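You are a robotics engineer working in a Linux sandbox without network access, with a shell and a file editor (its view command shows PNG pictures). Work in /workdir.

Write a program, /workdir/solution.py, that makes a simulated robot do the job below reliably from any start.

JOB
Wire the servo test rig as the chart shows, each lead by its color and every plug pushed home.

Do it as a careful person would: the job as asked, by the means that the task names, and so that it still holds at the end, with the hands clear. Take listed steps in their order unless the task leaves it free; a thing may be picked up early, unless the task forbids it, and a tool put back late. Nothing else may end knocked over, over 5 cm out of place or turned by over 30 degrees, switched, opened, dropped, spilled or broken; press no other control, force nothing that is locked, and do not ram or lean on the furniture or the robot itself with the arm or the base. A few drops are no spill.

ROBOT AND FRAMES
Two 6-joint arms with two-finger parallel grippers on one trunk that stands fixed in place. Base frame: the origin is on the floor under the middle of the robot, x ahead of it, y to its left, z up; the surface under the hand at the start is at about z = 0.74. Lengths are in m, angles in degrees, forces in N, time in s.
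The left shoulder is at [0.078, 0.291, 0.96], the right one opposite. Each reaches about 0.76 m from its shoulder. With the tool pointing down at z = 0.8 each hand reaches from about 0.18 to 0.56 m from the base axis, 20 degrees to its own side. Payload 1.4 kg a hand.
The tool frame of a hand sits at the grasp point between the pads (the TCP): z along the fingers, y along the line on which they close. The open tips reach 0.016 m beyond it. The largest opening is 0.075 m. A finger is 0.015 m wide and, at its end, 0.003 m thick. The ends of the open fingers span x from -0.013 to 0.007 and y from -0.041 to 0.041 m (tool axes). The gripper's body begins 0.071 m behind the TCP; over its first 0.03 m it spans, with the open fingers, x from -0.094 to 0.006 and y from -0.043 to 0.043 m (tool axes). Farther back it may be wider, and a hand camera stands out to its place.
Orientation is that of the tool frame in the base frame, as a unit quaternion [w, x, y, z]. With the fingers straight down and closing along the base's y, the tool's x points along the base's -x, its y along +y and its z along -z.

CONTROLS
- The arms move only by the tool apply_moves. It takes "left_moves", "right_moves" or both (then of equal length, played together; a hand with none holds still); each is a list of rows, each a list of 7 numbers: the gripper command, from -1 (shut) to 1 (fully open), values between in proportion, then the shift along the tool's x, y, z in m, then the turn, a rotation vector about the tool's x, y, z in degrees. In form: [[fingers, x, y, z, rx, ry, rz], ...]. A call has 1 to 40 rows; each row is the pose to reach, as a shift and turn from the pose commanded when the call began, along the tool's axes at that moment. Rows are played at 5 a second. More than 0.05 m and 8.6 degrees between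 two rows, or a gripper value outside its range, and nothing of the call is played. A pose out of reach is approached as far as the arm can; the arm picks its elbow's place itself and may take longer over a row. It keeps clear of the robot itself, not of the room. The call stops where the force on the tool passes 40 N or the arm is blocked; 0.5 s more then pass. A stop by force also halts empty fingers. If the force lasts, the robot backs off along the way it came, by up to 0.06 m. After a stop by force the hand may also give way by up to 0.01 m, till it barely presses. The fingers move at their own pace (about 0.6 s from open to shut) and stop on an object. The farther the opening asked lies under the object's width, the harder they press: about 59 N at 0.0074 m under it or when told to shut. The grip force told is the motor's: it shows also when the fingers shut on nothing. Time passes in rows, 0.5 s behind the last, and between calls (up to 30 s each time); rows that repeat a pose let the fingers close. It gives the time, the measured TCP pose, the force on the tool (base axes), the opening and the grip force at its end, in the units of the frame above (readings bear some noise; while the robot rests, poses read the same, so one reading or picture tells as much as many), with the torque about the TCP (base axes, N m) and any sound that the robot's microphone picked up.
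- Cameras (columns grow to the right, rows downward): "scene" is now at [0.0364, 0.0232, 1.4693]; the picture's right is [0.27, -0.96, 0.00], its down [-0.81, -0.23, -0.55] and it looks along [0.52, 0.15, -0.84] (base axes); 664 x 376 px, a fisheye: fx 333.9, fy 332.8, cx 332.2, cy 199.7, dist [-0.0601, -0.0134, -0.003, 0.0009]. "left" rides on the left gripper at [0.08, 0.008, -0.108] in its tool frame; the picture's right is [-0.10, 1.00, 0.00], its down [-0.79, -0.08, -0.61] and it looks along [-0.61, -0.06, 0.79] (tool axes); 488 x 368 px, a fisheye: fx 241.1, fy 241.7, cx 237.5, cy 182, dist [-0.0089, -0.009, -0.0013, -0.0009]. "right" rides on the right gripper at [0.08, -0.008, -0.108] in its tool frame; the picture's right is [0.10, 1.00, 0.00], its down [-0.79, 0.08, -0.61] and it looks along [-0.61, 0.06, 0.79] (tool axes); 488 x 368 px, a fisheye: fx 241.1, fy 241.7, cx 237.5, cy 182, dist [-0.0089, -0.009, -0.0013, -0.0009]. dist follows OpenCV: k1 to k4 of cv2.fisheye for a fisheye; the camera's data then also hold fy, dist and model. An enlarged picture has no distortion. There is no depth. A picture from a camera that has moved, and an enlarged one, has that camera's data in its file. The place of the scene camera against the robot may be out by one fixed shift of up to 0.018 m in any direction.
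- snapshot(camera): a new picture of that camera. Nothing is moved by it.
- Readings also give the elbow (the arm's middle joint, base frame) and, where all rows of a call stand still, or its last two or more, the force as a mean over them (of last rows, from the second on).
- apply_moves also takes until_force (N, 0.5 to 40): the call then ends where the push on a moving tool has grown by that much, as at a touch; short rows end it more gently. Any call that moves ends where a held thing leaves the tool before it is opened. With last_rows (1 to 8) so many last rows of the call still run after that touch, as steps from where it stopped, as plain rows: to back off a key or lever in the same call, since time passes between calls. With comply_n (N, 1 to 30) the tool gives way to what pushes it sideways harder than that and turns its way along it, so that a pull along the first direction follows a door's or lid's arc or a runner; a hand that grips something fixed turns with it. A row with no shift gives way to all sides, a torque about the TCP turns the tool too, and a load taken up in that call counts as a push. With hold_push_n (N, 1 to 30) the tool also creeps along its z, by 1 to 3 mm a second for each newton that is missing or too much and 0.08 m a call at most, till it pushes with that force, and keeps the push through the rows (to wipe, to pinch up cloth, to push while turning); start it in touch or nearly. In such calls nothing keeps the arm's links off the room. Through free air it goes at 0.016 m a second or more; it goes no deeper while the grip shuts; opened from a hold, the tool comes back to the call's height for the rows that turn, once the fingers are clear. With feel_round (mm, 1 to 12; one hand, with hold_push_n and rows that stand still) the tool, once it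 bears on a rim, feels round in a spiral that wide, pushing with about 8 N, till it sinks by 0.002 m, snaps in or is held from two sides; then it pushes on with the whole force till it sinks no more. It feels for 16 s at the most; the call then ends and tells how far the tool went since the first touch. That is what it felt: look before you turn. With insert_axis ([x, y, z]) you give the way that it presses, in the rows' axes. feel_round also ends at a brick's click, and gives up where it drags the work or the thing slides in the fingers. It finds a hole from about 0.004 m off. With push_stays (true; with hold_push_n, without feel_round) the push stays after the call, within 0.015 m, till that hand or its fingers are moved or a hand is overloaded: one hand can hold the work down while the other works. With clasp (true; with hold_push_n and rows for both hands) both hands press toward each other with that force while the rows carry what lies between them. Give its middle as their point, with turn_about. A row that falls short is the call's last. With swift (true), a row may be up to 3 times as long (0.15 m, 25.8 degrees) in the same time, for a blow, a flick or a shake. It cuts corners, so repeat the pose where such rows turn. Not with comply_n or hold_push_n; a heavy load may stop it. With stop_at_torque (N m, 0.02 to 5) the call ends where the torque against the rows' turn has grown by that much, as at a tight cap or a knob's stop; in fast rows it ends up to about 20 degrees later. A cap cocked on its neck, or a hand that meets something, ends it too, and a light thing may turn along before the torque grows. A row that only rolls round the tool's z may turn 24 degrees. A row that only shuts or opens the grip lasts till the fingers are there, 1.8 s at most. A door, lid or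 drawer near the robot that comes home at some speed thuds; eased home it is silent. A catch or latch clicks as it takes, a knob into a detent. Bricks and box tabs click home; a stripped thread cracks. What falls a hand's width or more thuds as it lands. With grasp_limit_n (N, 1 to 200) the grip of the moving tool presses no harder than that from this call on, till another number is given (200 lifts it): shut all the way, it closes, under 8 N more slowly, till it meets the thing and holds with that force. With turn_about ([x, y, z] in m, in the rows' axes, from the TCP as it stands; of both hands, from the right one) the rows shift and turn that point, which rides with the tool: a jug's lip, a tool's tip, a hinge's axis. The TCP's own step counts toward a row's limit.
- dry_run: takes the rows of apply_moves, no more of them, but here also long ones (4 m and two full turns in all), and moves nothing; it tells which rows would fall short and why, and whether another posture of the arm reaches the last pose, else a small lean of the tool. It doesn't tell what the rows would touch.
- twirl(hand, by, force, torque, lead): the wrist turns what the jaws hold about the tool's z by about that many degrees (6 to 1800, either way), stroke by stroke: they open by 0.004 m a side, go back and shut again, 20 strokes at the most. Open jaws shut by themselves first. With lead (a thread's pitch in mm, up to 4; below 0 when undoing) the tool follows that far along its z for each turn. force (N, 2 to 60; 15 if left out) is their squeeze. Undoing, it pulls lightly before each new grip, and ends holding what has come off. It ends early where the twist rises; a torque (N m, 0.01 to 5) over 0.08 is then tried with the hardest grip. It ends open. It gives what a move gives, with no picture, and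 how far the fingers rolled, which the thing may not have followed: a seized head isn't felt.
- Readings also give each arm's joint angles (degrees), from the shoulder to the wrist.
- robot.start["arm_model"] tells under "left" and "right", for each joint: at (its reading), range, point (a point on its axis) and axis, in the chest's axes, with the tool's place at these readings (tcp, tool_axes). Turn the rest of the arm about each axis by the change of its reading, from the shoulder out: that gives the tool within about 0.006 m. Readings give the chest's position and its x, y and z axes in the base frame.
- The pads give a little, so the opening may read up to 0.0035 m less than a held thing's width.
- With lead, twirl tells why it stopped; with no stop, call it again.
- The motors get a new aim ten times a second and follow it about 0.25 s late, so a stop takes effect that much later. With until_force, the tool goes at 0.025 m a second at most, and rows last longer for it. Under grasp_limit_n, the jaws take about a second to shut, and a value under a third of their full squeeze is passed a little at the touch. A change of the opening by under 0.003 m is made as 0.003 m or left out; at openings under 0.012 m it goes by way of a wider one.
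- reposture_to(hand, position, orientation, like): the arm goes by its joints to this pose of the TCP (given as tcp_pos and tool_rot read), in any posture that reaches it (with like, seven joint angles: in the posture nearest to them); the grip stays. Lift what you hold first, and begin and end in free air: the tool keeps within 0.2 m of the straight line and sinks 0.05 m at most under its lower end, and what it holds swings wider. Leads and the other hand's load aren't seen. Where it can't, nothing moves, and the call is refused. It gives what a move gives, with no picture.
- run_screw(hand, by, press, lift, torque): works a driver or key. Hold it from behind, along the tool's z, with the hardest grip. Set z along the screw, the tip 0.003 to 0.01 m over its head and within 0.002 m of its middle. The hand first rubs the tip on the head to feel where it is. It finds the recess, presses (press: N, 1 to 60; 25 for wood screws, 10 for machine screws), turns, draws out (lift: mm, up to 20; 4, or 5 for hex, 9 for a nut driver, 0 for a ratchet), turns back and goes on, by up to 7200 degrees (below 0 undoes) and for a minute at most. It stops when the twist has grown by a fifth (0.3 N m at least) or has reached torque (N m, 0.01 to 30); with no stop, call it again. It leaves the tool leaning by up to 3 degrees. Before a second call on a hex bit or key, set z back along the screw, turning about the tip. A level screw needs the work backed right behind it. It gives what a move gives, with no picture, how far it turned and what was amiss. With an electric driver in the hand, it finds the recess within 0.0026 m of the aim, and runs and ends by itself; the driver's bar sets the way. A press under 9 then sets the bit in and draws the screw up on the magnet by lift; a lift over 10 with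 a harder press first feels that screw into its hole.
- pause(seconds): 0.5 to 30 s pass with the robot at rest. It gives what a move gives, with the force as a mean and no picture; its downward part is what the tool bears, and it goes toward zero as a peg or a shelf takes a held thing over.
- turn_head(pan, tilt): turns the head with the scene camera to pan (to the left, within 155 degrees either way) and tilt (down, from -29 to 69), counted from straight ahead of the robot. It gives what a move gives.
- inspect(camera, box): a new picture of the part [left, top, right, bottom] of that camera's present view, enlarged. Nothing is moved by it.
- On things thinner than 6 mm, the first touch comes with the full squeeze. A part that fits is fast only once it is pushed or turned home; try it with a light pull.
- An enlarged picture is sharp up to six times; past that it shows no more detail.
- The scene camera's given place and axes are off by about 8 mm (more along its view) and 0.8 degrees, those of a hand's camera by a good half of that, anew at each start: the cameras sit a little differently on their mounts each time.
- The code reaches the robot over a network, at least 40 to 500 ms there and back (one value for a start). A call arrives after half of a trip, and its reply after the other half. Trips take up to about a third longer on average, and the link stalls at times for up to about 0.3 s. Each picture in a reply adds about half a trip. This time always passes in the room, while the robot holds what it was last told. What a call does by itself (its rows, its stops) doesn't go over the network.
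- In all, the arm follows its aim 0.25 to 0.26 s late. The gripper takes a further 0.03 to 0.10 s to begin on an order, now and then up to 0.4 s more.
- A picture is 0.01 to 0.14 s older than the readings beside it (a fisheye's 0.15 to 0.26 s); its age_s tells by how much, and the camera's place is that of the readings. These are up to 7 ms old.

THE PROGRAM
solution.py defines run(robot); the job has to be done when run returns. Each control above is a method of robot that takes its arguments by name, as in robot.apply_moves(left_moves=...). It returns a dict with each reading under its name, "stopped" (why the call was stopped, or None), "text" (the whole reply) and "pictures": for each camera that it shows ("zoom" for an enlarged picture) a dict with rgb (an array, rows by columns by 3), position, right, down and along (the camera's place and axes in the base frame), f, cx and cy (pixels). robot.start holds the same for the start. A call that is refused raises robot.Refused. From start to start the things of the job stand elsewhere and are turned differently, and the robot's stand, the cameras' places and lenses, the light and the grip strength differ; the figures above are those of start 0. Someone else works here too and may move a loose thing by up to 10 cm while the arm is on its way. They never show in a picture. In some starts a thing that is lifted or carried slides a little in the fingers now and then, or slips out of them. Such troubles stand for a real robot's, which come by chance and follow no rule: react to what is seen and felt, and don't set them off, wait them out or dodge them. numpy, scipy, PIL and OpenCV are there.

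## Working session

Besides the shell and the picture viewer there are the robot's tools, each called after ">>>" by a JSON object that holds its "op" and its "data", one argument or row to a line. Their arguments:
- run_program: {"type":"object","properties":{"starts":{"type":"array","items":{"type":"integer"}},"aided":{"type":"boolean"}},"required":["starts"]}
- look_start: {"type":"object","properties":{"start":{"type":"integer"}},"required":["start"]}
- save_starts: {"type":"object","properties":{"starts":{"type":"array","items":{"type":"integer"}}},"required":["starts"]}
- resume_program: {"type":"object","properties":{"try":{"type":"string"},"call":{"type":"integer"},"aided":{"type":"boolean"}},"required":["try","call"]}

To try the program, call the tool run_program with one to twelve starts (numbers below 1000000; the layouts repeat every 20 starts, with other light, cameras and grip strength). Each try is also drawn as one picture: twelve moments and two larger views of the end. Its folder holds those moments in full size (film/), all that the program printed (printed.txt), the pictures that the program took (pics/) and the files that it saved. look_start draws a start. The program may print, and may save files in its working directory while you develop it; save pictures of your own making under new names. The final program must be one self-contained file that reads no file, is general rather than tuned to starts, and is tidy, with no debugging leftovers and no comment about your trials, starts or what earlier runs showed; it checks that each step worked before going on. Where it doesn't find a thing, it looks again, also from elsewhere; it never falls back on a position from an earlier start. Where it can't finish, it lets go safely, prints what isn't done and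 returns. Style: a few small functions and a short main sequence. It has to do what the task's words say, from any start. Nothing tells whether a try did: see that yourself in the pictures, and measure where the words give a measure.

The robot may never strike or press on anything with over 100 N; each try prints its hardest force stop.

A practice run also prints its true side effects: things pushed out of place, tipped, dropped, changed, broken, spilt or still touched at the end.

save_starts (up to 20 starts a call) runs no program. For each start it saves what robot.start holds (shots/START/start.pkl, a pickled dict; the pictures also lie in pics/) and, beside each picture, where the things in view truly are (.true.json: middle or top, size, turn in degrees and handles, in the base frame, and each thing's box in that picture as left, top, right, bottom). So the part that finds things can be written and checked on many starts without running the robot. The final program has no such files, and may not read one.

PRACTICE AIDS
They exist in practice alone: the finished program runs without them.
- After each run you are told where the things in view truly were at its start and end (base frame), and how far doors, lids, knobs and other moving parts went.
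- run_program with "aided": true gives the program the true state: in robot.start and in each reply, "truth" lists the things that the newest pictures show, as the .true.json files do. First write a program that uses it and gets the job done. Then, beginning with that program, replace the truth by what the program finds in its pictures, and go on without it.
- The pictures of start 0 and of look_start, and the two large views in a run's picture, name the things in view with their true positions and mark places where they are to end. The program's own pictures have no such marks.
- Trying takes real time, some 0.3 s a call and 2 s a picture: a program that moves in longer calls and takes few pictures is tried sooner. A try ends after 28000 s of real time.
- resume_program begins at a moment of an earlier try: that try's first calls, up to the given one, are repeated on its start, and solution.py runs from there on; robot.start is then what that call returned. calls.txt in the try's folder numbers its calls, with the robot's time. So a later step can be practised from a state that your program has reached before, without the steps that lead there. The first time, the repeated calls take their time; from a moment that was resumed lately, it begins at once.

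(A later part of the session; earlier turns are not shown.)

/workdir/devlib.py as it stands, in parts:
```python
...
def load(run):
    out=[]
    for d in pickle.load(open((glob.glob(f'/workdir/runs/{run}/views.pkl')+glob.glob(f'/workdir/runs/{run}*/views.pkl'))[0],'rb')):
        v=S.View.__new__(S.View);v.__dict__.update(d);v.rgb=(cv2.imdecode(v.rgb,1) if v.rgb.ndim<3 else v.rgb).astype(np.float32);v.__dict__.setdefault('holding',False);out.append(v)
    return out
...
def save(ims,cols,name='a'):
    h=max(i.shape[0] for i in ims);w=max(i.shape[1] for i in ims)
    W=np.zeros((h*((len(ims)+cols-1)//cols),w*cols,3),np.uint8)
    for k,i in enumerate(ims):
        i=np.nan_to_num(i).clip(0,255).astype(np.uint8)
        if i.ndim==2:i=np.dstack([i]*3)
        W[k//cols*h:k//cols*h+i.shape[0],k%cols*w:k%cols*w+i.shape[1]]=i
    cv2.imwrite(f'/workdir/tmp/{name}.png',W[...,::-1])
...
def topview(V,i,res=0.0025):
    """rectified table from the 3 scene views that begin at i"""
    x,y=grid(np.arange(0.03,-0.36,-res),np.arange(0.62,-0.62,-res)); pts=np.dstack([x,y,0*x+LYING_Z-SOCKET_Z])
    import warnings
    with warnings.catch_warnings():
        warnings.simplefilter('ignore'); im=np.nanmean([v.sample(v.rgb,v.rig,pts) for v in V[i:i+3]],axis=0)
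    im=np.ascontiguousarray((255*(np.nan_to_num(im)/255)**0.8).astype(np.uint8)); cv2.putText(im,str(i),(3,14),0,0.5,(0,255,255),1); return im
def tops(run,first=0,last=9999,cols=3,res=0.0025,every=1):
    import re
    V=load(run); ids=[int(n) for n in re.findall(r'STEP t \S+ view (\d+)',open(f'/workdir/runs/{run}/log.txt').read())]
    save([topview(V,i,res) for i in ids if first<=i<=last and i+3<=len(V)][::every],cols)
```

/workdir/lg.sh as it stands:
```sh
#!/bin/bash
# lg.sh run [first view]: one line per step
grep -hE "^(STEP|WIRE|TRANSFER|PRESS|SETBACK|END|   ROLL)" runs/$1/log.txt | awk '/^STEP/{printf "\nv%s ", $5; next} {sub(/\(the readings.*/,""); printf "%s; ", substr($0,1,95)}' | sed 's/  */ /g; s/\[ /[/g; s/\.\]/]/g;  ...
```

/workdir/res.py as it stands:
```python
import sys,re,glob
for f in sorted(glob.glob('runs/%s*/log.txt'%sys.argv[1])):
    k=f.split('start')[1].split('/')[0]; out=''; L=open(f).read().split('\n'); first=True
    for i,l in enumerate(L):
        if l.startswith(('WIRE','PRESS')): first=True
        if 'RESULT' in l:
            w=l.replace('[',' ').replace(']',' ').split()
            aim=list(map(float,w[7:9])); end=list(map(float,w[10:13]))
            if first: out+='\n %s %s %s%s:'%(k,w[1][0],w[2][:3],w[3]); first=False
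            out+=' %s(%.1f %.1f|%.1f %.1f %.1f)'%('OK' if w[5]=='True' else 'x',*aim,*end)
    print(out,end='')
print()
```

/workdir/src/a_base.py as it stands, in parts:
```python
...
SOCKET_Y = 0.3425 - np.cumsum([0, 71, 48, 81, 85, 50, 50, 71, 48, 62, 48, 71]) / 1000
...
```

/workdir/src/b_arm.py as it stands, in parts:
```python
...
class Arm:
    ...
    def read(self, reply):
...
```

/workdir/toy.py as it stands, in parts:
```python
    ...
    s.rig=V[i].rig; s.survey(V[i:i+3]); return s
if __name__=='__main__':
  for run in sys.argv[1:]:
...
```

>>> {"op": "run_program", "data": {
  "starts": [14,15,16,17,18,19,30,31,32,24]
}}

```text
start 14: the program crashed; ended at 1432 s after 823 calls; force stops 0; side effects: none; picture: runs/023_start14/film.png
truly, at the start (base frame, m): red lead middle [0.363, 0.221, 0.745]; red plug middle [0.467, 0.235, 0.747], turned -105.0 degrees; red plug middle [0.45, 0.17, 0.747], turned -105.0 degrees; orange lead middle [0.322, -0.135, 0.743]; orange plug middle [0.405, -0.074, 0.747], turned -72.0 degrees; orange plug middle [0.427, -0.138, 0.747], turned -73.0 degrees; white lead middle [0.329, -0.353, 0.743]; white plug middle [0.424, -0.314, 0.747], turned -87.0 degrees; white plug middle [0.428, -0.382, 0.747], turned -87.0 degrees; blue lead middle [0.255, 0.241, 0.743]; blue plug middle [0.355, 0.275, 0.747], turned -90.0 degrees; blue plug middle [0.355, 0.207, 0.747], turned -90.0 degrees; green lead middle [0.309, -0.217, 0.743]; green plug middle [0.409, -0.181, 0.747], turned -88.0 degrees; green plug middle [0.409, -0.249, 0.747], turned -90.0 degrees; yellow lead middle [0.305, 0.12, 0.743]
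truly, at the end (base frame, m): red lead middle [0.414, 0.282, 0.762]; red plug middle [0.504, 0.34, 0.776], turned -89.0 degrees; red plug middle [0.504, 0.269, 0.776], turned -88.0 degrees; orange lead middle [0.424, 0.138, 0.757]; orange plug middle [0.505, 0.221, 0.776], turned -90.0 degrees; orange plug middle [0.501, 0.028, 0.752], turned -168.0 degrees; white lead middle [0.412, 0.076, 0.757]; white plug middle [0.504, 0.14, 0.776], turned -90.0 degrees; white plug middle [0.504, 0.006, 0.776], turned -91.0 degrees; blue lead middle [0.471, -0.014, 0.765]; blue plug middle [0.444, 0.064, 0.753], turned 135.0 degrees; blue plug middle [0.506, -0.116, 0.776], turned 90.0 degrees; green lead middle [0.409, -0.196, 0.758]; green plug middle [0.506, -0.164, 0.776], turned -90.0 degrees; green plug middle [0.507, -0.226, 0.776], turned -90.0 degrees; yellow lead middle [0.42, -0.238, 0.768]
Traceback (most recent call last):
  File "solution.py", line 1405, in run
    _run(robot)
    ~~~~^^^^^^^
  File "solution.py", line 1357, in run
    undone = wire_rig(Site(robot))
  File "solution.py", line 1347, in wire_rig
    todo.action(site, todo.plug, todo.target)
    ~~~~~~~~~~~^^^^^^^^^^^^^^^^^^^^^^^^^^^^^^
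  File "solution.py", line 1280, in wire
    return plug_in(site, arm, socket, height)
  File "solution.py", line 1149, in plug_in
    job.draw_back()
    ~~~~~~~~~~~~~^^
  File "solution.py", line 1130, in draw_back
    pulls = [(0.004, 4), (0.01, 8)] + [(0.01, 14), (0.015, 14)] * (x > 0.003) + [(0.02, 8)]
                                      ~~~~~~~~~~~~~~~~~~~~~~~~~~^~~~~~~~~~~~~
TypeError: can't multiply sequence by non-int of type 'numpy.bool'

start 15: the program crashed; ended at 892 s after 428 calls; force stops 0; side effects: none; picture: runs/023_start15/film.png
truly, at the start (base frame, m): red lead middle [0.333, 0.274, 0.743]; red plug middle [0.437, 0.272, 0.747], turned -110.0 degrees; red plug middle [0.414, 0.208, 0.747], turned -110.0 degrees; orange lead middle [0.289, -0.013, 0.744]; orange plug middle [0.393, 0.009, 0.747], turned -93.0 degrees; orange plug middle [0.381, -0.055, 0.747], turned -95.0 degrees; white lead middle [0.365, -0.314, 0.743]; white plug middle [0.468, -0.311, 0.747], turned -108.0 degrees; white plug middle [0.447, -0.376, 0.747], turned -108.0 degrees; blue lead middle [0.344, 0.366, 0.743]; blue plug middle [0.446, 0.396, 0.747], turned -92.0 degrees; blue plug middle [0.443, 0.328, 0.747], turned -92.0 degrees; green lead middle [0.329, -0.096, 0.743]; green plug middle [0.435, -0.1, 0.747], turned -111.0 degrees; green plug middle [0.411, -0.164, 0.747], turned -111.0 degrees; yellow lead middle [0.306, 0.075, 0.743]
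truly, at the end (base frame, m): red lead middle [0.408, 0.357, 0.758]; red plug middle [0.504, 0.39, 0.775], turned -90.0 degrees; red plug middle [0.504, 0.319, 0.775], turned -90.0 degrees; orange lead middle [0.289, -0.014, 0.743]; orange plug middle [0.393, 0.009, 0.747], turned -94.0 degrees; orange plug middle [0.381, -0.059, 0.747], turned -96.0 degrees; white lead middle [0.332, -0.386, 0.743]; white plug middle [0.428, -0.351, 0.747], turned -90.0 degrees; white plug middle [0.432, -0.432, 0.747], turned -100.0 degrees; blue lead middle [0.328, 0.475, 0.743]; blue plug middle [0.426, 0.522, 0.747], turned -77.0 degrees; blue plug middle [0.43, 0.447, 0.747], turned -88.0 degrees; green lead middle [0.409, -0.15, 0.758]; green plug middle [0.507, -0.114, 0.776], turned -90.0 degrees; green plug middle [0.507, -0.176, 0.776], turned -90.0 degrees; yellow lead middle [0.352, -0.217, 0.746]
Traceback (most recent call last):
  File "solution.py", line 1405, in run
    _run(robot)
    ~~~~^^^^^^^
  File "solution.py", line 1357, in run
    undone = wire_rig(Site(robot))
  File "solution.py", line 1347, in wire_rig
    todo.action(site, todo.plug, todo.target)
    ~~~~~~~~~~~^^^^^^^^^^^^^^^^^^^^^^^^^^^^^^
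  File "solution.py", line 1280, in wire
    return plug_in(site, arm, socket, height)
  File "solution.py", line 1149, in plug_in
    job.draw_back()
    ~~~~~~~~~~~~~^^
  File "solution.py", line 1130, in draw_back
    pulls = [(0.004, 4), (0.01, 8)] + [(0.01, 14), (0.015, 14)] * (x > 0.003) + [(0.02, 8)]
                                      ~~~~~~~~~~~~~~~~~~~~~~~~~~^~~~~~~~~~~~~
TypeError: can't multiply sequence by non-int of type 'numpy.bool'

start 16: the program crashed; ended at 1731 s after 829 calls; force stops 1, the hardest at 40 N; side effects: none; picture: runs/023_start16/film.png
truly, at the start (base frame, m): red lead middle [0.322, 0.3, 0.743]; red plug middle [0.402, 0.367, 0.747], turned -69.0 degrees; red plug middle [0.426, 0.303, 0.747], turned -69.0 degrees; orange lead middle [0.328, 0.084, 0.743]; orange plug middle [0.431, 0.099, 0.747], turned -101.0 degrees; orange plug middle [0.419, 0.032, 0.747], turned -101.0 degrees; white lead middle [0.359, -0.246, 0.743]; white plug middle [0.455, -0.208, 0.747], turned -87.0 degrees; white plug middle [0.458, -0.276, 0.747], turned -87.0 degrees; blue lead middle [0.334, 0.508, 0.743]; blue plug middle [0.434, 0.544, 0.747], turned -89.0 degrees; blue plug middle [0.435, 0.476, 0.747], turned -89.0 degrees; green lead middle [0.332, -0.101, 0.743]; green plug middle [0.401, -0.022, 0.747], turned -60.0 degrees; green plug middle [0.436, -0.08, 0.747], turned -60.0 degrees; yellow lead middle [0.343, 0.171, 0.743]
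truly, at the end (base frame, m): red lead middle [0.408, 0.453, 0.759]; red plug middle [0.504, 0.49, 0.776], turned -89.0 degrees; red plug middle [0.505, 0.419, 0.776], turned -90.0 degrees; orange lead middle [0.415, 0.289, 0.758]; orange plug middle [0.504, 0.371, 0.776], turned -89.0 degrees; orange plug middle [0.505, 0.205, 0.776], turned -90.0 degrees; white lead middle [0.412, 0.223, 0.759]; white plug middle [0.504, 0.29, 0.776], turned -90.0 degrees; white plug middle [0.504, 0.155, 0.776], turned -90.0 degrees; blue lead middle [0.328, 0.047, 0.758]; blue plug middle [0.186, 0.078, 0.683], turned 55.0 degrees; blue plug middle [0.506, 0.034, 0.776], turned -90.0 degrees; green lead middle [0.385, -0.083, 0.753]; green plug middle [0.429, -0.077, 0.75], turned -86.0 degrees; green plug middle [0.506, -0.076, 0.776], turned -90.0 degrees; yellow lead middle [0.408, -0.156, 0.759]
Traceback (most recent call last):
  File "solution.py", line 1405, in run
    _run(robot)
    ~~~~^^^^^^^
  File "solution.py", line 1357, in run
    undone = wire_rig(Site(robot))
  File "solution.py", line 1347, in wire_rig
    todo.action(site, todo.plug, todo.target)
    ~~~~~~~~~~~^^^^^^^^^^^^^^^^^^^^^^^^^^^^^^
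  File "solution.py", line 1290, in rewire
    pull_out(site, arm, socket)
    ~~~~~~~~^^^^^^^^^^^^^^^^^^^
  File "solution.py", line 1161, in pull_out
    job.draw_back()
    ~~~~~~~~~~~~~^^
  File "solution.py", line 1130, in draw_back
    pulls = [(0.004, 4), (0.01, 8)] + [(0.01, 14), (0.015, 14)] * (x > 0.003) + [(0.02, 8)]
                                      ~~~~~~~~~~~~~~~~~~~~~~~~~~^~~~~~~~~~~~~
TypeError: can't multiply sequence by non-int of type 'numpy.bool'

start 17: the program crashed; ended at 431 s after 202 calls; force stops 0; side effects: none; picture: runs/023_start17/film.png
truly, at the start (base frame, m): red lead middle [0.301, 0.32, 0.743]; red plug middle [0.397, 0.362, 0.747], turned -85.0 degrees; red plug middle [0.402, 0.294, 0.747], turned -85.0 degrees; orange lead middle [0.246, -0.009, 0.744]; orange plug middle [0.331, 0.057, 0.747], turned -69.0 degrees; orange plug middle [0.347, -0.007, 0.747], turned -68.0 degrees; white lead middle [0.253, -0.236, 0.743]; white plug middle [0.356, -0.228, 0.747], turned -104.0 degrees; white plug middle [0.339, -0.294, 0.747], turned -104.0 degrees; blue lead middle [0.308, 0.445, 0.743]; blue plug middle [0.393, 0.509, 0.747], turned -72.0 degrees; blue plug middle [0.414, 0.445, 0.747], turned -72.0 degrees; green lead middle [0.242, -0.076, 0.744]; green plug middle [0.342, -0.073, 0.747], turned -106.0 degrees; green plug middle [0.337, -0.118, 0.747], turned -99.0 degrees; yellow lead middle [0.311, 0.179, 0.743]
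truly, at the end (base frame, m): red lead middle [0.301, 0.32, 0.743]; red plug middle [0.397, 0.362, 0.747], turned -85.0 degrees; red plug middle [0.402, 0.294, 0.747], turned -85.0 degrees; orange lead middle [0.337, -0.105, 0.746]; orange plug middle [0.319, -0.006, 0.747], turned -10.0 degrees; orange plug middle [0.374, -0.007, 0.747], turned -3.0 degrees; white lead middle [0.284, -0.334, 0.743]; white plug middle [0.379, -0.295, 0.747], turned -89.0 degrees; white plug middle [0.385, -0.379, 0.747], turned -99.0 degrees; blue lead middle [0.279, 0.525, 0.743]; blue plug middle [0.38, 0.571, 0.747], turned -78.0 degrees; blue plug middle [0.378, 0.495, 0.747], turned -89.0 degrees; green lead middle [0.296, -0.089, 0.748]; green plug middle [0.412, -0.075, 0.748], turned -96.0 degrees; green plug middle [0.352, -0.19, 0.747], turned -137.0 degrees; yellow lead middle [0.311, 0.179, 0.743]
Traceback (most recent call last):
  File "solution.py", line 1405, in run
    _run(robot)
    ~~~~^^^^^^^
  File "solution.py", line 1357, in run
    undone = wire_rig(Site(robot))
  File "solution.py", line 1347, in wire_rig
    todo.action(site, todo.plug, todo.target)
    ~~~~~~~~~~~^^^^^^^^^^^^^^^^^^^^^^^^^^^^^^
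  File "solution.py", line 1280, in wire
    return plug_in(site, arm, socket, height)
  File "solution.py", line 1149, in plug_in
    job.draw_back()
    ~~~~~~~~~~~~~^^
  File "solution.py", line 1130, in draw_back
    pulls = [(0.004, 4), (0.01, 8)] + [(0.01, 14), (0.015, 14)] * (x > 0.003) + [(0.02, 8)]
                                      ~~~~~~~~~~~~~~~~~~~~~~~~~~^~~~~~~~~~~~~
TypeError: can't multiply sequence by non-int of type 'numpy.bool'

start 18: the program ran to its end; ended at 1659 s after 823 calls; force stops 1, the hardest at 40 N; side effects: none; picture: runs/023_start18/film.png
truly, at the start (base frame, m): red lead middle [0.344, 0.354, 0.743]; red plug middle [0.43, 0.413, 0.747], turned -75.0 degrees; red plug middle [0.448, 0.348, 0.747], turned -75.0 degrees; orange lead middle [0.338, 0.085, 0.744]; orange plug middle [0.43, 0.107, 0.747], turned -100.0 degrees; orange plug middle [0.442, 0.048, 0.747], turned -95.0 degrees; white lead middle [0.361, -0.207, 0.743]; white plug middle [0.463, -0.193, 0.747], turned -101.0 degrees; white plug middle [0.45, -0.26, 0.747], turned -101.0 degrees; blue lead middle [0.315, 0.531, 0.743]; blue plug middle [0.419, 0.552, 0.747], turned -97.0 degrees; blue plug middle [0.41, 0.485, 0.747], turned -97.0 degrees; green lead middle [0.338, -0.032, 0.743]; green plug middle [0.434, 0.01, 0.747], turned -85.0 degrees; green plug middle [0.44, -0.058, 0.747], turned -85.0 degrees; yellow lead middle [0.328, 0.158, 0.744]
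truly, at the end (base frame, m): red lead middle [0.408, 0.454, 0.759]; red plug middle [0.505, 0.49, 0.776], turned -90.0 degrees; red plug middle [0.505, 0.419, 0.776], turned -90.0 degrees; orange lead middle [0.387, -0.073, 0.756]; orange plug middle [0.319, 0.001, 0.749], turned 48.0 degrees; orange plug middle [0.341, 0.004, 0.748], turned 16.0 degrees; white lead middle [0.329, -0.292, 0.743]; white plug middle [0.425, -0.256, 0.747], turned -90.0 degrees; white plug middle [0.429, -0.335, 0.747], turned -98.0 degrees; blue lead middle [0.384, 0.032, 0.758]; blue plug middle [0.352, 0.161, 0.748], turned 1.0 degrees; blue plug middle [0.506, 0.034, 0.776], turned -90.0 degrees; green lead middle [0.41, -0.046, 0.756]; green plug middle [0.506, -0.014, 0.776], turned -90.0 degrees; green plug middle [0.506, -0.076, 0.776], turned -89.0 degrees; yellow lead middle [0.409, -0.156, 0.757]
Not done: no orange plug is home in socket 3 from the left
Not done: no white plug is home in socket 4 from the left
Not done: no orange plug is home in socket 5 from the left
Not done: no white plug is home in socket 6 from the left
Not done: no blue plug is home in socket 7 from the left

start 19: the program ran to its end; ended at 1756 s after 981 calls; force stops 0; side effects: none; picture: runs/023_start19/film.png
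truly, at the start (base frame, m): red lead middle [0.293, 0.328, 0.745]; red plug middle [0.39, 0.31, 0.747], turned -122.0 degrees; red plug middle [0.368, 0.25, 0.747], turned -117.0 degrees; orange lead middle [0.332, 0.01, 0.743]; orange plug middle [0.425, 0.035, 0.747], turned -84.0 degrees; orange plug middle [0.432, -0.033, 0.747], turned -84.0 degrees; white lead middle [0.32, -0.301, 0.743]; white plug middle [0.387, -0.222, 0.747], turned -59.0 degrees; white plug middle [0.422, -0.28, 0.747], turned -59.0 degrees; blue lead middle [0.327, 0.404, 0.744]; blue plug middle [0.427, 0.448, 0.747], turned -85.0 degrees; blue plug middle [0.428, 0.38, 0.747], turned -84.0 degrees; green lead middle [0.249, -0.114, 0.743]; green plug middle [0.32, -0.036, 0.747], turned -60.0 degrees; green plug middle [0.353, -0.095, 0.747], turned -60.0 degrees; yellow lead middle [0.309, 0.158, 0.743]
truly, at the end (base frame, m): red lead middle [0.409, 0.408, 0.758]; red plug middle [0.505, 0.44, 0.776], turned -90.0 degrees; red plug middle [0.505, 0.369, 0.776], turned -90.0 degrees; orange lead middle [0.417, 0.248, 0.761]; orange plug middle [0.505, 0.321, 0.776], turned -89.0 degrees; orange plug middle [0.504, 0.155, 0.776], turned -91.0 degrees; white lead middle [0.383, 0.133, 0.756]; white plug middle [0.441, 0.203, 0.749], turned -2.0 degrees; white plug middle [0.504, 0.105, 0.776], turned -90.0 degrees; blue lead middle [0.409, 0.01, 0.761]; blue plug middle [0.506, 0.055, 0.776], turned -90.0 degrees; blue plug middle [0.506, -0.016, 0.776], turned -90.0 degrees; green lead middle [0.409, -0.096, 0.759]; green plug middle [0.507, -0.064, 0.776], turned -90.0 degrees; green plug middle [0.506, -0.126, 0.776], turned -89.0 degrees; yellow lead middle [0.408, -0.206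, 0.759]
Not done: no white plug is home in socket 4 from the left

start 30: the program ran to its end; ended at 1700 s after 965 calls; force stops 0; side effects: none; picture: runs/023_start30/film.png
truly, at the start (base frame, m): red lead middle [0.299, 0.294, 0.743]; red plug middle [0.401, 0.313, 0.747], turned -98.0 degrees; red plug middle [0.391, 0.246, 0.747], turned -98.0 degrees; orange lead middle [0.352, -0.017, 0.743]; orange plug middle [0.44, 0.039, 0.747], turned -76.0 degrees; orange plug middle [0.456, -0.027, 0.747], turned -76.0 degrees; white lead middle [0.27, -0.221, 0.743]; white plug middle [0.368, -0.256, 0.747], turned -129.0 degrees; white plug middle [0.325, -0.309, 0.747], turned -129.0 degrees; blue lead middle [0.37, 0.371, 0.743]; blue plug middle [0.465, 0.42, 0.747], turned -82.0 degrees; blue plug middle [0.475, 0.353, 0.747], turned -82.0 degrees; green lead middle [0.346, -0.113, 0.743]; green plug middle [0.451, -0.118, 0.747], turned -111.0 degrees; green plug middle [0.427, -0.181, 0.747], turned -111.0 degrees; yellow lead middle [0.341, 0.159, 0.743]
truly, at the end (base frame, m): red lead middle [0.408, 0.353, 0.759]; red plug middle [0.504, 0.39, 0.776], turned -89.0 degrees; red plug middle [0.505, 0.319, 0.776], turned -90.0 degrees; orange lead middle [0.415, 0.188, 0.758]; orange plug middle [0.505, 0.271, 0.776], turned -90.0 degrees; orange plug middle [0.505, 0.105, 0.776], turned -90.0 degrees; white lead middle [0.412, 0.123, 0.759]; white plug middle [0.504, 0.19, 0.776], turned -90.0 degrees; white plug middle [0.504, 0.055, 0.776], turned -90.0 degrees; blue lead middle [0.427, -0.05, 0.746]; blue plug middle [0.496, 0.008, 0.75], turned 129.0 degrees; blue plug middle [0.498, -0.077, 0.748], turned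 77.0 degrees; green lead middle [0.409, -0.142, 0.759]; green plug middle [0.506, -0.114, 0.776], turned -90.0 degrees; green plug middle [0.507, -0.176, 0.776], turned -90.0 degrees; yellow lead middle [0.408, -0.259, 0.758]
Not done: no blue plug is home in socket 7 from the left
Not done: no blue plug is home in socket 8 from the left

start 31: the program ran to its end; ended at 2149 s after 1059 calls; force stops 0; side effects: none; picture: runs/023_start31/film.png
truly, at the start (base frame, m): red lead middle [0.365, 0.407, 0.743]; red plug middle [0.469, 0.411, 0.747], turned -107.0 degrees; red plug middle [0.449, 0.346, 0.747], turned -107.0 degrees; orange lead middle [0.283, 0.153, 0.743]; orange plug middle [0.372, 0.207, 0.747], turned -78.0 degrees; orange plug middle [0.387, 0.141, 0.747], turned -78.0 degrees; white lead middle [0.229, -0.132, 0.743]; white plug middle [0.312, -0.071, 0.747], turned -72.0 degrees; white plug middle [0.332, -0.135, 0.747], turned -72.0 degrees; blue lead middle [0.314, 0.546, 0.743]; blue plug middle [0.41, 0.592, 0.747], turned -83.0 degrees; blue plug middle [0.418, 0.525, 0.747], turned -83.0 degrees; green lead middle [0.315, -0.026, 0.743]; green plug middle [0.391, 0.042, 0.747], turned -61.0 degrees; green plug middle [0.424, -0.018, 0.747], turned -61.0 degrees; yellow lead middle [0.364, 0.275, 0.743]
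truly, at the end (base frame, m): red lead middle [0.408, 0.511, 0.758]; red plug middle [0.505, 0.54, 0.776], turned -90.0 degrees; red plug middle [0.504, 0.47, 0.775], turned -93.0 degrees; orange lead middle [0.415, 0.339, 0.757]; orange plug middle [0.504, 0.42, 0.774], turned -89.0 degrees; orange plug middle [0.505, 0.255, 0.776], turned -90.0 degrees; white lead middle [0.405, 0.185, 0.756]; white plug middle [0.376, 0.246, 0.749], turned -32.0 degrees; white plug middle [0.503, 0.205, 0.774], turned 89.0 degrees; blue lead middle [0.409, 0.118, 0.756]; blue plug middle [0.506, 0.155, 0.775], turned -90.0 degrees; blue plug middle [0.506, 0.084, 0.776], turned -90.0 degrees; green lead middle [0.409, 0.009, 0.757]; green plug middle [0.506, 0.036, 0.775], turned -90.0 degrees; green plug middle [0.506, -0.026, 0.776], turned -90.0 degrees; yellow lead middle [0.409, -0.103, 0.759]
Not done: no white plug is home in socket 4 from the left

start 32: the program crashed; ended at 1828 s after 834 calls; force stops 0; side effects: none; picture: runs/023_start32/film.png
truly, at the start (base frame, m): red lead middle [0.302, 0.372, 0.743]; red plug middle [0.404, 0.35, 0.747], turned -121.0 degrees; red plug middle [0.369, 0.292, 0.747], turned -121.0 degrees; orange lead middle [0.293, 0.042, 0.743]; orange plug middle [0.375, 0.106, 0.747], turned -71.0 degrees; orange plug middle [0.397, 0.042, 0.747], turned -71.0 degrees; white lead middle [0.287, -0.12, 0.745]; white plug middle [0.397, -0.154, 0.747], turned -124.0 degrees; white plug middle [0.328, -0.21, 0.747], turned -128.0 degrees; blue lead middle [0.3, 0.484, 0.743]; blue plug middle [0.406, 0.492, 0.747], turned -105.0 degrees; blue plug middle [0.389, 0.426, 0.747], turned -105.0 degrees; green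 lead middle [0.29, -0.091, 0.744]; green plug middle [0.368, -0.019, 0.747], turned -61.0 degrees; green plug middle [0.386, -0.067, 0.747], turned -56.0 degrees; yellow lead middle [0.243, 0.176, 0.743]
truly, at the end (base frame, m): red lead middle [0.358, 0.459, 0.758]; red plug middle [0.455, 0.49, 0.776], turned -90.0 degrees; red plug middle [0.455, 0.419, 0.776], turned -90.0 degrees; orange lead middle [0.365, 0.289, 0.758]; orange plug middle [0.455, 0.371, 0.776], turned -90.0 degrees; orange plug middle [0.455, 0.205, 0.776], turned -90.0 degrees; white lead middle [0.392, 0.235, 0.774]; white plug middle [0.453, 0.285, 0.777], turned 103.0 degrees; white plug middle [0.455, 0.155, 0.776], turned -90.0 degrees; blue lead middle [0.275, 0.564, 0.743]; blue plug middle [0.371, 0.607, 0.747], turned -81.0 degrees; blue plug middle [0.379, 0.544, 0.747], turned -86.0 degrees; green lead middle [0.337, -0.026, 0.751]; green plug middle [0.456, -0.014, 0.776], turned -90.0 degrees; green plug middle [0.402, -0.082, 0.748], turned -94.0 degrees; yellow lead middle [0.432, -0.108, 0.768]
Traceback (most recent call last):
  File "solution.py", line 1405, in run
    _run(robot)
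    ~~~~^^^^^^^
  File "solution.py", line 1357, in run
    undone = wire_rig(Site(robot))
  File "solution.py", line 1347, in wire_rig
    todo.action(site, todo.plug, todo.target)
    ~~~~~~~~~~~^^^^^^^^^^^^^^^^^^^^^^^^^^^^^^
  File "solution.py", line 1290, in rewire
    pull_out(site, arm, socket)
    ~~~~~~~~^^^^^^^^^^^^^^^^^^^
  File "solution.py", line 1161, in pull_out
    job.draw_back()
    ~~~~~~~~~~~~~^^
  File "solution.py", line 1130, in draw_back
    pulls = [(0.004, 4), (0.01, 8)] + [(0.01, 14), (0.015, 14)] * (x > 0.003) + [(0.02, 8)]
                                      ~~~~~~~~~~~~~~~~~~~~~~~~~~^~~~~~~~~~~~~
TypeError: can't multiply sequence by non-int of type 'numpy.bool'

start 24: the program ran to its end; ended at 1626 s after 864 calls; force stops 0; side effects: none; picture: runs/023_start24/film.png
truly, at the start (base frame, m): red lead middle [0.233, 0.41, 0.743]; red plug middle [0.336, 0.394, 0.747], turned -118.0 degrees; red plug middle [0.304, 0.333, 0.747], turned -118.0 degrees; orange lead middle [0.261, 0.122, 0.743]; orange plug middle [0.347, 0.182, 0.747], turned -74.0 degrees; orange plug middle [0.366, 0.116, 0.747], turned -74.0 degrees; white lead middle [0.275, -0.151, 0.743]; white plug middle [0.376, -0.128, 0.747], turned -96.0 degrees; white plug middle [0.369, -0.195, 0.747], turned -96.0 degrees; blue lead middle [0.221, 0.547, 0.743]; blue plug middle [0.318, 0.588, 0.747], turned -86.0 degrees; blue plug middle [0.323, 0.52, 0.747], turned -86.0 degrees; green lead middle [0.281, -0.055, 0.743]; green plug middle [0.357, 0.018, 0.747], turned -65.0 degrees; green plug middle [0.386, -0.044, 0.747], turned -65.0 degrees; yellow lead middle [0.293, 0.316, 0.743]
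truly, at the end (base frame, m): red lead middle [0.358, 0.505, 0.759]; red plug middle [0.455, 0.54, 0.776], turned -89.0 degrees; red plug middle [0.455, 0.469, 0.776], turned -90.0 degrees; orange lead middle [0.376, 0.346, 0.769]; orange plug middle [0.455, 0.421, 0.776], turned 24.0 degrees; orange plug middle [0.455, 0.255, 0.776], turned 90.0 degrees; white lead middle [0.362, 0.272, 0.758]; white plug middle [0.454, 0.34, 0.776], turned -90.0 degrees; white plug middle [0.455, 0.205, 0.776], turned -90.0 degrees; blue lead middle [0.278, 0.087, 0.758]; blue plug middle [0.137, 0.112, 0.683], turned 56.0 degrees; blue plug middle [0.456, 0.084, 0.776], turned -90.0 degrees; green lead middle [0.359, 0.011, 0.758]; green plug middle [0.456, 0.036, 0.775], turned -90.0 degrees; green plug middle [0.456, -0.026, 0.776], turned -90.0 degrees; yellow lead middle [0.359, -0.104, 0.759]
Not done: no blue plug is home in socket 7 from the left
```

```bash
cd /workdir; sed -i 's/\* (x > 0.003)/* int(x > 0.003)/' src/g_hand.py; for k in 30 19 24; do echo == $k; ./lg.sh 023_start$k; done
```

```text
== 30

v11 T blue [-57 372] >[-95 480] 1 left 0 0.12; 
v17 T blue [-62 329] >[-95 400] 1 left 0 0.12; 
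v23 T white [-195 -357] >[-95 -480] 1 right 1 0.12; 
v29 T white [-129 -307] >[-95 -400] 1 right 0 0.12; 
v35 W green [-71 -165] >8 right b23 0.12; 
v49 W green [-67 -251] >9 right b16 0.1; 
v61 W red [-119 265] >0 left b12 0.12; 
v75 W red [-118 202] >1 left b2 0.1; 
v88 W yellow [-100 42] >11 right b1 0.25; !! does not line up; 
v101 W yellow [-75 -346] >11 right b1 0.12; 
v116 W yellow [-154 -183] >10 right b10 0.1; !! does not sit right in the fingers; 
v122 W yellow [-150 -183] >10 right b10 0.1; 
v135 W orange [-81 -9] >2 left b-4 0.25; 
v153 W orange [-111 103] >4 left b-24 0.1; 
v167 T blue [-96 394] >[-95 -120] 1 left 0 0.25; 
v174 T blue [-270 -53] >[-95 -40] 1 right 1 0.12; !! out of reach; 
v178 T blue [-270 -53] >[-95 -40] -28 right 5 0.12; 
v184 !! no hand can move the blue plug; 
v187 !! no hand can move the blue plug; 
v190 !! no hand can move the blue plug; 
v193 W blue [-94 -67] >6 left b-34 0.12; 
v208 T blue [-77 -48] >[-95 -120] 1 left 0 0.1; !! the fingers do not get round the blue plug; 
v216 T blue [-42 -66] >[-95 -120] 1 right 0 0.1; !! the fingers do not get round the blue plug; 
v224 T white [-91 -399] >[-95 140] 29 right 0 0.25; 
v231 W white [-91 132] >3 left b-14 0.12; 
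v246 W white [-127 -34] >5 left b-29 0.1; 
v261 T blue [-53 -82] >[-95 -120] 1 left 0 0.1; !! has moved; 
v269 !! no hand can move the blue plug; 
v272 !! no hand can move the blue plug; 
v275 !! no hand can move the blue plug; 
v278 !! no hand can move the blue plug; 
v281 !! no hand can move the blue plug; 
v284 !! no hand can move the blue plug; END t 1663.3; 

== 19

v11 T blue [-95 351] >[-95 480] -1 left 0 0.12; 
v17 T blue [-52 283] >[-95 400] -1 left 0 0.12; 
v23 T white [-98 -378] >[-95 -480] -1 right 0 0.12; 
v29 T white [-130 -320] >[-95 -400] -1 right 0 0.12; 
v35 W red [-118 235] >0 left b16 0.12; 
v48 W red [-162 193] >1 left b8 0.1; 
v62 W yellow [-119 10] >11 right b6 0.25; !! the fingers do not get round the yellow plug; 
v69 W yellow [-118 9] >11 right b6 0.25; 
v84 W yellow [-119 -222] >10 right b15 0.1; 
v97 W orange [-95 -64] >2 left b2 0.25; 
v111 W orange [-116 108] >4 left b-19 0.1; 
v124 W green [-168 -193] >9 right b21 0.12; 
v138 W green [-182 -109] >8 right b27 0.1; 
v151 W blue [-117 392] >7 left b-36 0.25; 
v164 W blue [-130 54] >6 left b-30 0.1; 
v177 T white [-91 -395] >[-135 80] -1 right 0 0.25; 
v183 W white [-129 65] >3 left b-9 0.25; ROLL 1.1 0; !! does not sit right in the fingers; 
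v190 W white [-130 69] >3 left b-9 0.12; ROLL -1.1 0; !! does not sit right in the fingers; 
v196 T white [-130 60] >[-135 80] -1 right 0 0.12; ROLL 1.1 0; !! does not sit right in the fingers; 
v205 W white [-213 3] >5 left b-25 0.12; ROLL -1.1 0.6; !! does not sit right in the fingers; 
v211 W white [-90 79] >3 left b-9 0.12; !! is not where it was; 
v215 W white [-90 79] >3 left b-9 0.12; !! is not where it was; 
v219 T white [-90 79] >[-135 80] -1 left 4 0.12; !! out of reach; 
v223 W white [-145 -6] >5 left b-25 0.12; 
v238 T white [-91 88] >[-95 160] -1 left 0 0.1; ROLL -1.1 0.3; !! does not sit right in the fingers; 
v248 W white [-82 87] >3 left b-9 0.1; ROLL 1.1 0; !! does not sit right in the fingers; 
v254 W white [-87 98] >3 left b-9 0.1; ROLL -1.1 0; !! does not sit right in the fingers; 
v260 T white [-91 89] >[-95 160] -1 left 0 0.1; ROLL 1.1 0; !! does not sit right in the fingers; 
v266 W white [-88 101] >3 left b-9 0.1; ROLL -1.1 0; !! does not sit right in the fingers; 
v274 W white [-87 92] >3 left b-9 0.1; ROLL 1.1 0; !! does not sit right in the fingers; 
v280 T white [-85 106] >[-95 160] -1 left 0 0.1; !! has moved; END t 1755.7; 

== 24

v11 T blue [-153 391] >[-95 480] -1 left 0 0.12; 
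v17 T blue [-92 306] >[-95 400] -1 left 0 0.12; 
v23 T white [-101 -393] >[-95 -480] -1 right 0 0.12; 
v29 T white [-90 -337] >[-95 -400] -1 right 0 0.12; 
v35 W green [-115 -181] >8 left b-35 0.12; 
v53 W green [-87 -253] >9 right b35 0.1; 
v69 T red [-134 196] >[-95 340] -1 left 1 0.12; 
v75 W red [-95 342] >0 left b31 0.25; 
v90 W red [-142 164] >1 left b23 0.1; 
v103 T yellow [-90 60] >[-95 -340] -1 left 0 0.25; 
v109 W yellow [-91 -341] >11 right b21 0.12; 
v123 W yellow [-95 -134] >10 right b30 0.1; 
v140 T orange [-123 -17] >[-95 220] -1 left 1 0.25; 
v146 W orange [-82 218] >2 left b16 0.12; !! does not sit right in the fingers; 
v152 W orange [-82 217] >2 left b16 0.12; !! does not sit right in the fingers; 
v158 T orange [-83 217] >[-115 240] -1 left 0 0.12; !! does not sit right in the fingers; 
v164 W orange [-130 46] >4 left b-7 0.12; 
v177 T orange [-163 147] >[-95 220] -1 left 1 0.1; 
v183 W orange [-89 170] >2 left b16 0.1; 
v196 W blue [-89 400] >7 left b-30 0.25; 
v210 T white [-91 -403] >[-115 40] 28 right 0 0.25; 
v216 W white [-104 29] >3 left b5 0.25; 
v230 W white [-146 -122] >5 left b-14 0.1; !! has moved; 
v236 W white [-143 -121] >5 left b-14 0.1; 
v249 END t 1625.8; 
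```

```bash
cd /workdir && cat > tmp/t.py <<'E'
from devlib import *
tops('023_start30',0,9999,4,0.003)
E
./py tmp/t.py
```

```text
(no output)
```

View /workdir/tmp/a.png

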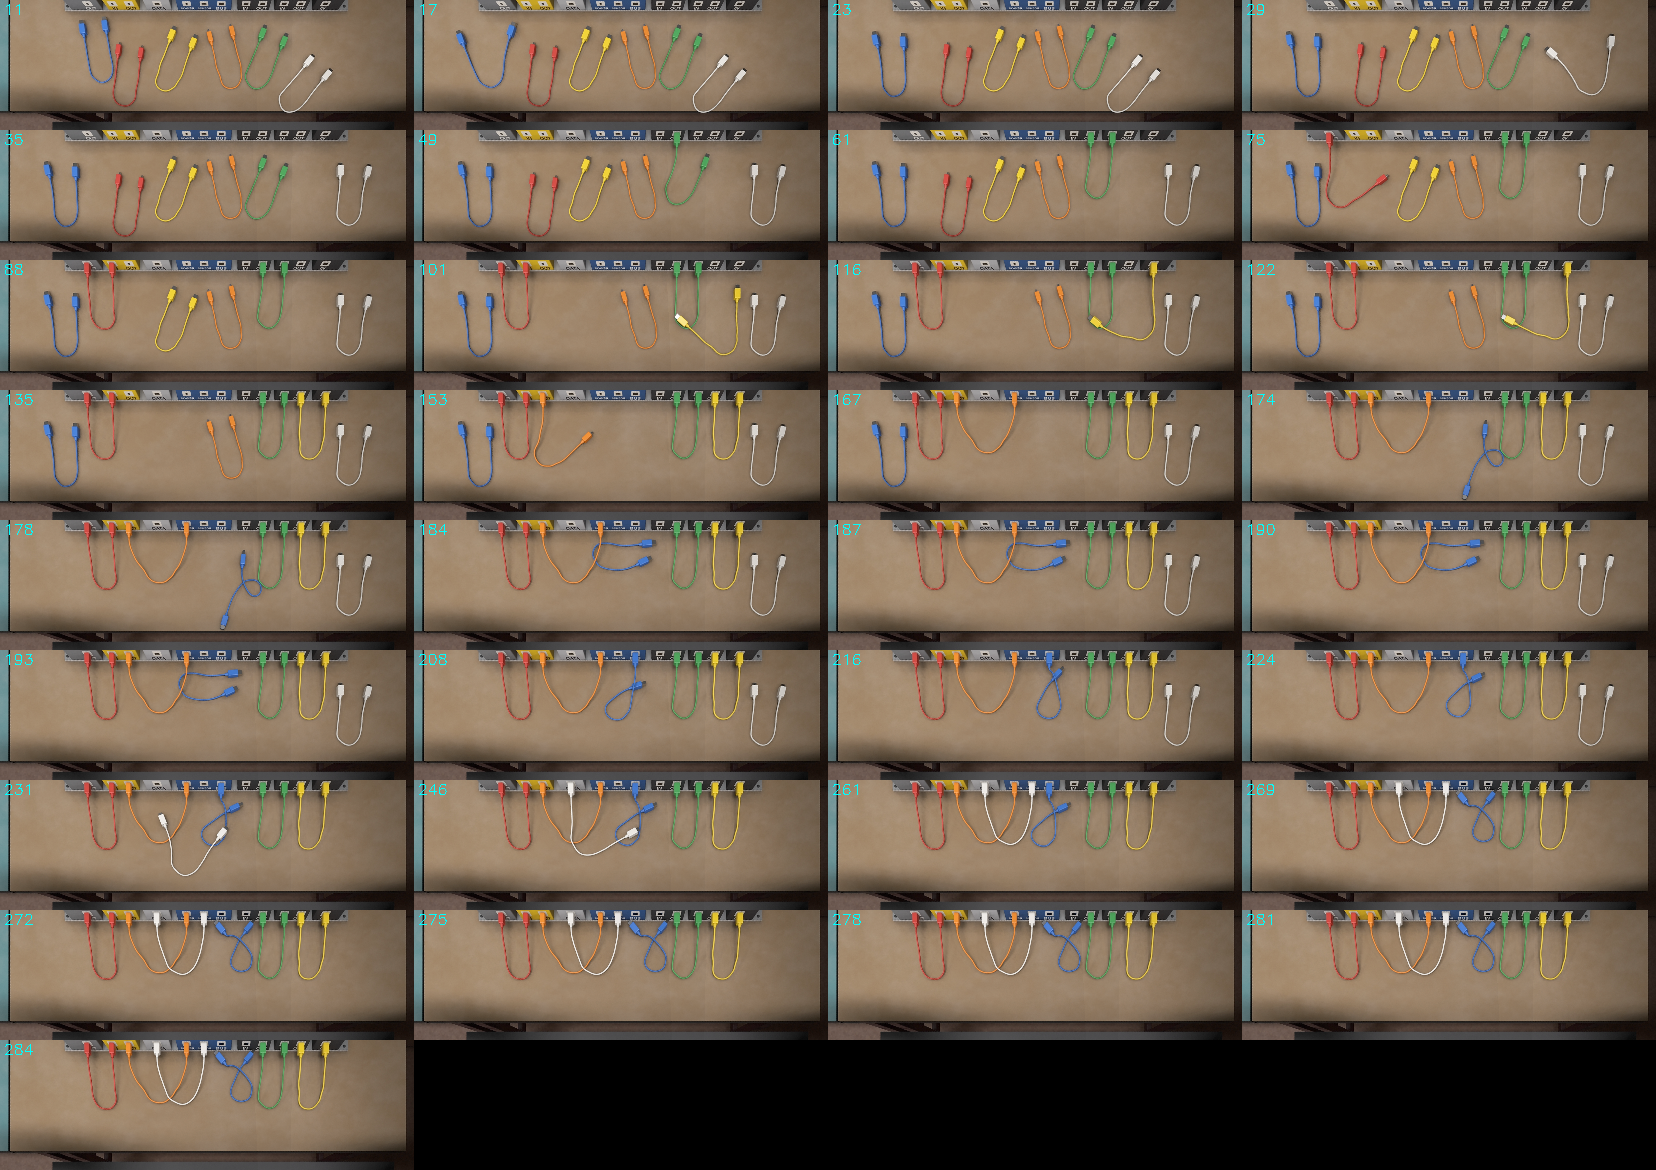

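```bash
cd /workdir && cat > carries.py <<'E'
from devlib import *
import re
def carries(runs,colours,least=0.2):
    ims=[]
    for f in sorted(sum([glob.glob('runs/%s*/log.txt'%r) for r in runs],[])):
        run=f.split('/')[1]; L=open(f).read().split('STEP t')[1:]; V=None
        for a,b in zip(L,L[1:]):
            m=re.search(r'^(WIRE|TRANSFER) (\w+) \[ *(\S+) +(\S+?) *\] -> (?:\[ *\S+ +(\S+?) *\]|(\d+))',a,re.M)
            if not m or m[2] not in colours or 'width' not in a: continue
            y0=float(m[4]); y1=float(m[5]) if m[5] else SOCKET_Y[int(m[6])]*1000
            if abs(y1-y0)<least*1000 or 'sit right' in a: continue
            V=V or load(run); i=int(re.search(r'view (\d+)',b)[1])
            if i+3>len(V): continue
            im=topview(V,i,0.0025); c=int((0.62-(y1+np.sign(y0-y1)*80)/1000)/0.0025); c=np.clip(c,100,im.shape[1]-100); im=im[:,c-100:c+100].copy()
            cv2.putText(im,'%s %d %s %d'%(run[1:3]+'.'+run[9:],i,m[1][0],y0/10),(2,150),0,0.42,(0,255,255),1); ims.append(im)
    return ims
if __name__=='__main__':
    save(carries(sys.argv[1].split(','),sys.argv[2].split(',')),8)
E
./py carries.py 020,021,023 blue,white
```

```text
(no output)
```

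View /workdir/tmp/a.png

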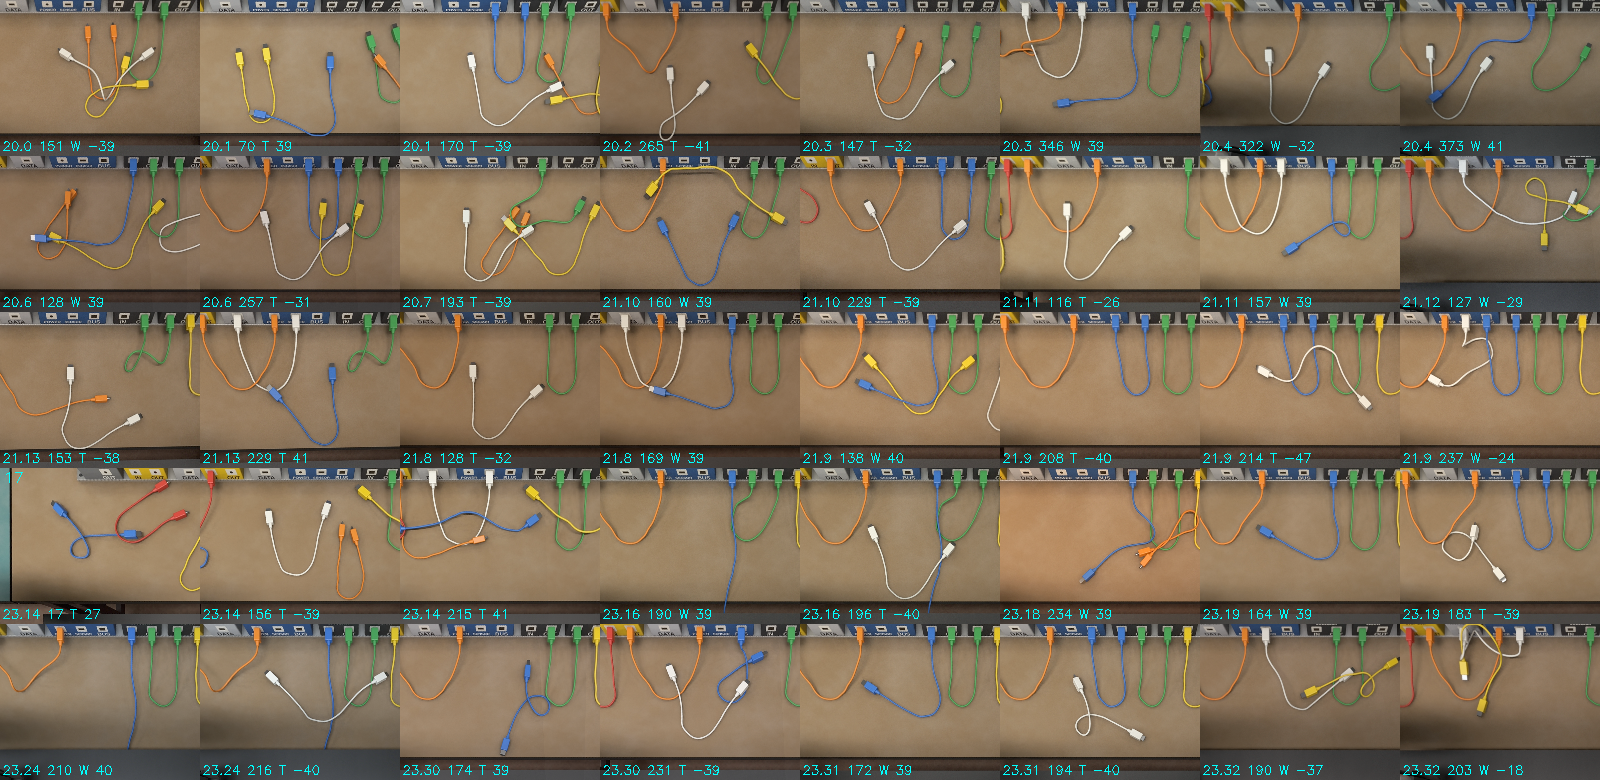

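```bash
cd /workdir && for k in 14 31; do echo == $k; ./lg.sh 023_start$k; done; python3 res.py 023 | grep -v '^ *[0-9]* [lr] [a-z]*[0-9]*: OK([^)]*)$'; python3 res.py 023 | grep -c OK; grep -h BETTER runs/023*/log.txt | head -20
```

```text
== 14

v11 T blue [-166 278] >[-95 480] 3 left 1 0.25; 
v17 T blue [-135 296] >[-75 400] 3 left 0 0.12; !! out of reach; 
v23 T blue [-134 297] >[-95 400] 3 left 1 0.12; 
v29 T white [-90 -379] >[-95 -480] 3 right 0 0.12; 
v36 T white [-89 -316] >[-95 -400] 3 right 0 0.12; 
v42 W red [-55 269] >0 left b8 0.12; 
v56 W red [-131 243] >1 left b-2 0.1; 
v70 T green [-112 -179] >[-155 -200] 3 right 0 0.12; 
v78 T green [-159 -204] >[-75 -200] 3 right 0 0.12; 
v85 T orange [-115 -71] >[-95 -20] 3 right 0 0.12; 
v91 T orange [-90 -23] >[-95 -60] 3 right 0 0.12; 
v97 T orange [-78 -135] >[-135 -100] 3 right 0 0.12; 
v103 W green [-74 -201] >8 right b19 0.12; 
v116 W green [-71 -266] >9 right b11 0.1; 
v129 W yellow [-145 45] >11 right b-3 0.25; 
v142 W yellow [-128 -144] >10 right b6 0.1; !! has moved; 
v150 T white [-91 -397] >[-95 140] 3 right 0 0.25; 
v156 W white [-95 138] >3 left b-17 0.12; 
v169 W white [-121 24] >5 left b-31 0.1; 
v182 !! no hand can move the yellow plug; 
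v185 !! no hand can move the yellow plug; 
v188 !! no hand can move the yellow plug; 
v191 !! no hand can move the yellow plug; 
v194 W orange [-127 -43] >2 left b-8 0.25; 
v208 T blue [-88 413] >[-95 -100] 3 left 0 0.25; 
v215 W blue [-101 -99] >7 right b24 0.25; 
v228 W orange [-156 32] >4 left b-27 0.1; !! does not sit right in the fingers; 
v234 W orange [-153 26] >4 left b-27 0.1; END t 1431.9; 

== 31

v11 T blue [-111 396] >[-95 480] 0 left 0 0.12; 
v17 T blue [-82 325] >[-95 400] 0 left 0 0.12; 
v24 T white [-187 -333] >[-95 -480] 0 right 1 0.12; 
v31 T white [-193 -285] >[-95 -400] 0 right 0 0.12; 
v38 W green [-98 -216] >9 right b31 0.12; 
v51 W green [-89 -121] >8 left b-30 0.1; 
v64 W red [-51 213] >0 left b28 0.12; 
v78 W red [-95 202] >1 left b20 0.1; 
v92 T yellow [-62 33] >[-95 -340] 0 left 0 0.25; 
v99 W yellow [-89 -339] >11 right b19 0.12; 
v113 W yellow [-92 -139] >10 right b26 0.1; 
v130 W orange [-148 9] >2 left b15 0.25; 
v146 W orange [-115 80] >4 left b-6 0.1; 
v159 W blue [-93 397] >7 left b-26 0.25; 
v172 W blue [-128 40] >6 left b-18 0.1; 
v185 T white [-89 -401] >[-135 20] 29 right 0 0.25; 
v194 W white [-120 -2] >3 left b5 0.25; ROLL 1.1 -0.3; !! does not sit right in the fingers; 
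v200 W white [-121 1] >3 left b5 0.25; ROLL -1.1 -0.3; !! does not sit right in the fingers; 
v206 W white [-134 -27] >3 left b5 0.25; ROLL 1.1 0; !! does not sit right in the fingers; 
v212 W white [-133 -19] >3 left b5 0.25; ROLL -1.1 0; !! does not sit right in the fingers; 
v218 T white [-131 -28] >[-135 20] 29 right 0 0.12; ROLL 1.1 0; !! does not sit right in the fingers; 
v225 W white [-234 -131] >5 left b-12 0.12; 
v238 T white [-147 73] >[-95 140] -86 left 2 0.1; ROLL -1.1 1; !! does not sit right in the fingers; 
v246 T white [-143 79] >[-95 140] 86 left 3 0.1; ROLL 1.1 1; !! does not sit right in the fingers; 
v252 T white [-143 67] >[-95 140] -57 left 5 0.1; !! the fingers do not get round the white plug; 
v259 T white [-146 69] >[-95 140] -86 left 2 0.1; ROLL 1.1 0.3; !! does not sit right in the fingers; 
v269 T white [-150 59] >[-95 140] -86 left 2 0.1; ROLL -1.1 0.6; !! does not sit right in the fingers; 
v276 T white [-148 67] >[-95 140] -57 left 5 0.1; ROLL 1.1 1; !! does not sit right in the fingers; 
v283 T white [-156 49] >[-95 140] -57 left 5 0.1; ROLL -1.1 0; !! does not sit right in the fingers; 
v290 T white [-138 63] >[-95 140] -86 left 2 0.1; ROLL 1.1 0.3; !! does not sit right in the fingers; 
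v297 T white [-144 56] >[-95 140] 86 left 3 0.1; ROLL -1.1 0; !! does not sit right in the fingers; 
v303 T white [-136 60] >[-95 140] 86 left 3 0.1; ROLL 1.1 0.6; !! does not sit right in the fingers; END t 2149.0; 


 14 l ora4: x(0.1 0.5|11.1 0.3 11.8) x(0.3 8.7|13.1 3.2 2.0) x(3.2 -0.2|13.3 5.7 -5.8)
 15 r yel11: x(0.2 0.7|-12.0 0.7 0.2)
 17 r gre8: x(0.2 0.4|-4.8 0.1 0.9) x(0.1 -0.2|-4.5 0.1 -0.1) x(0.1 0.0|-4.4 0.1 0.1)
83
```

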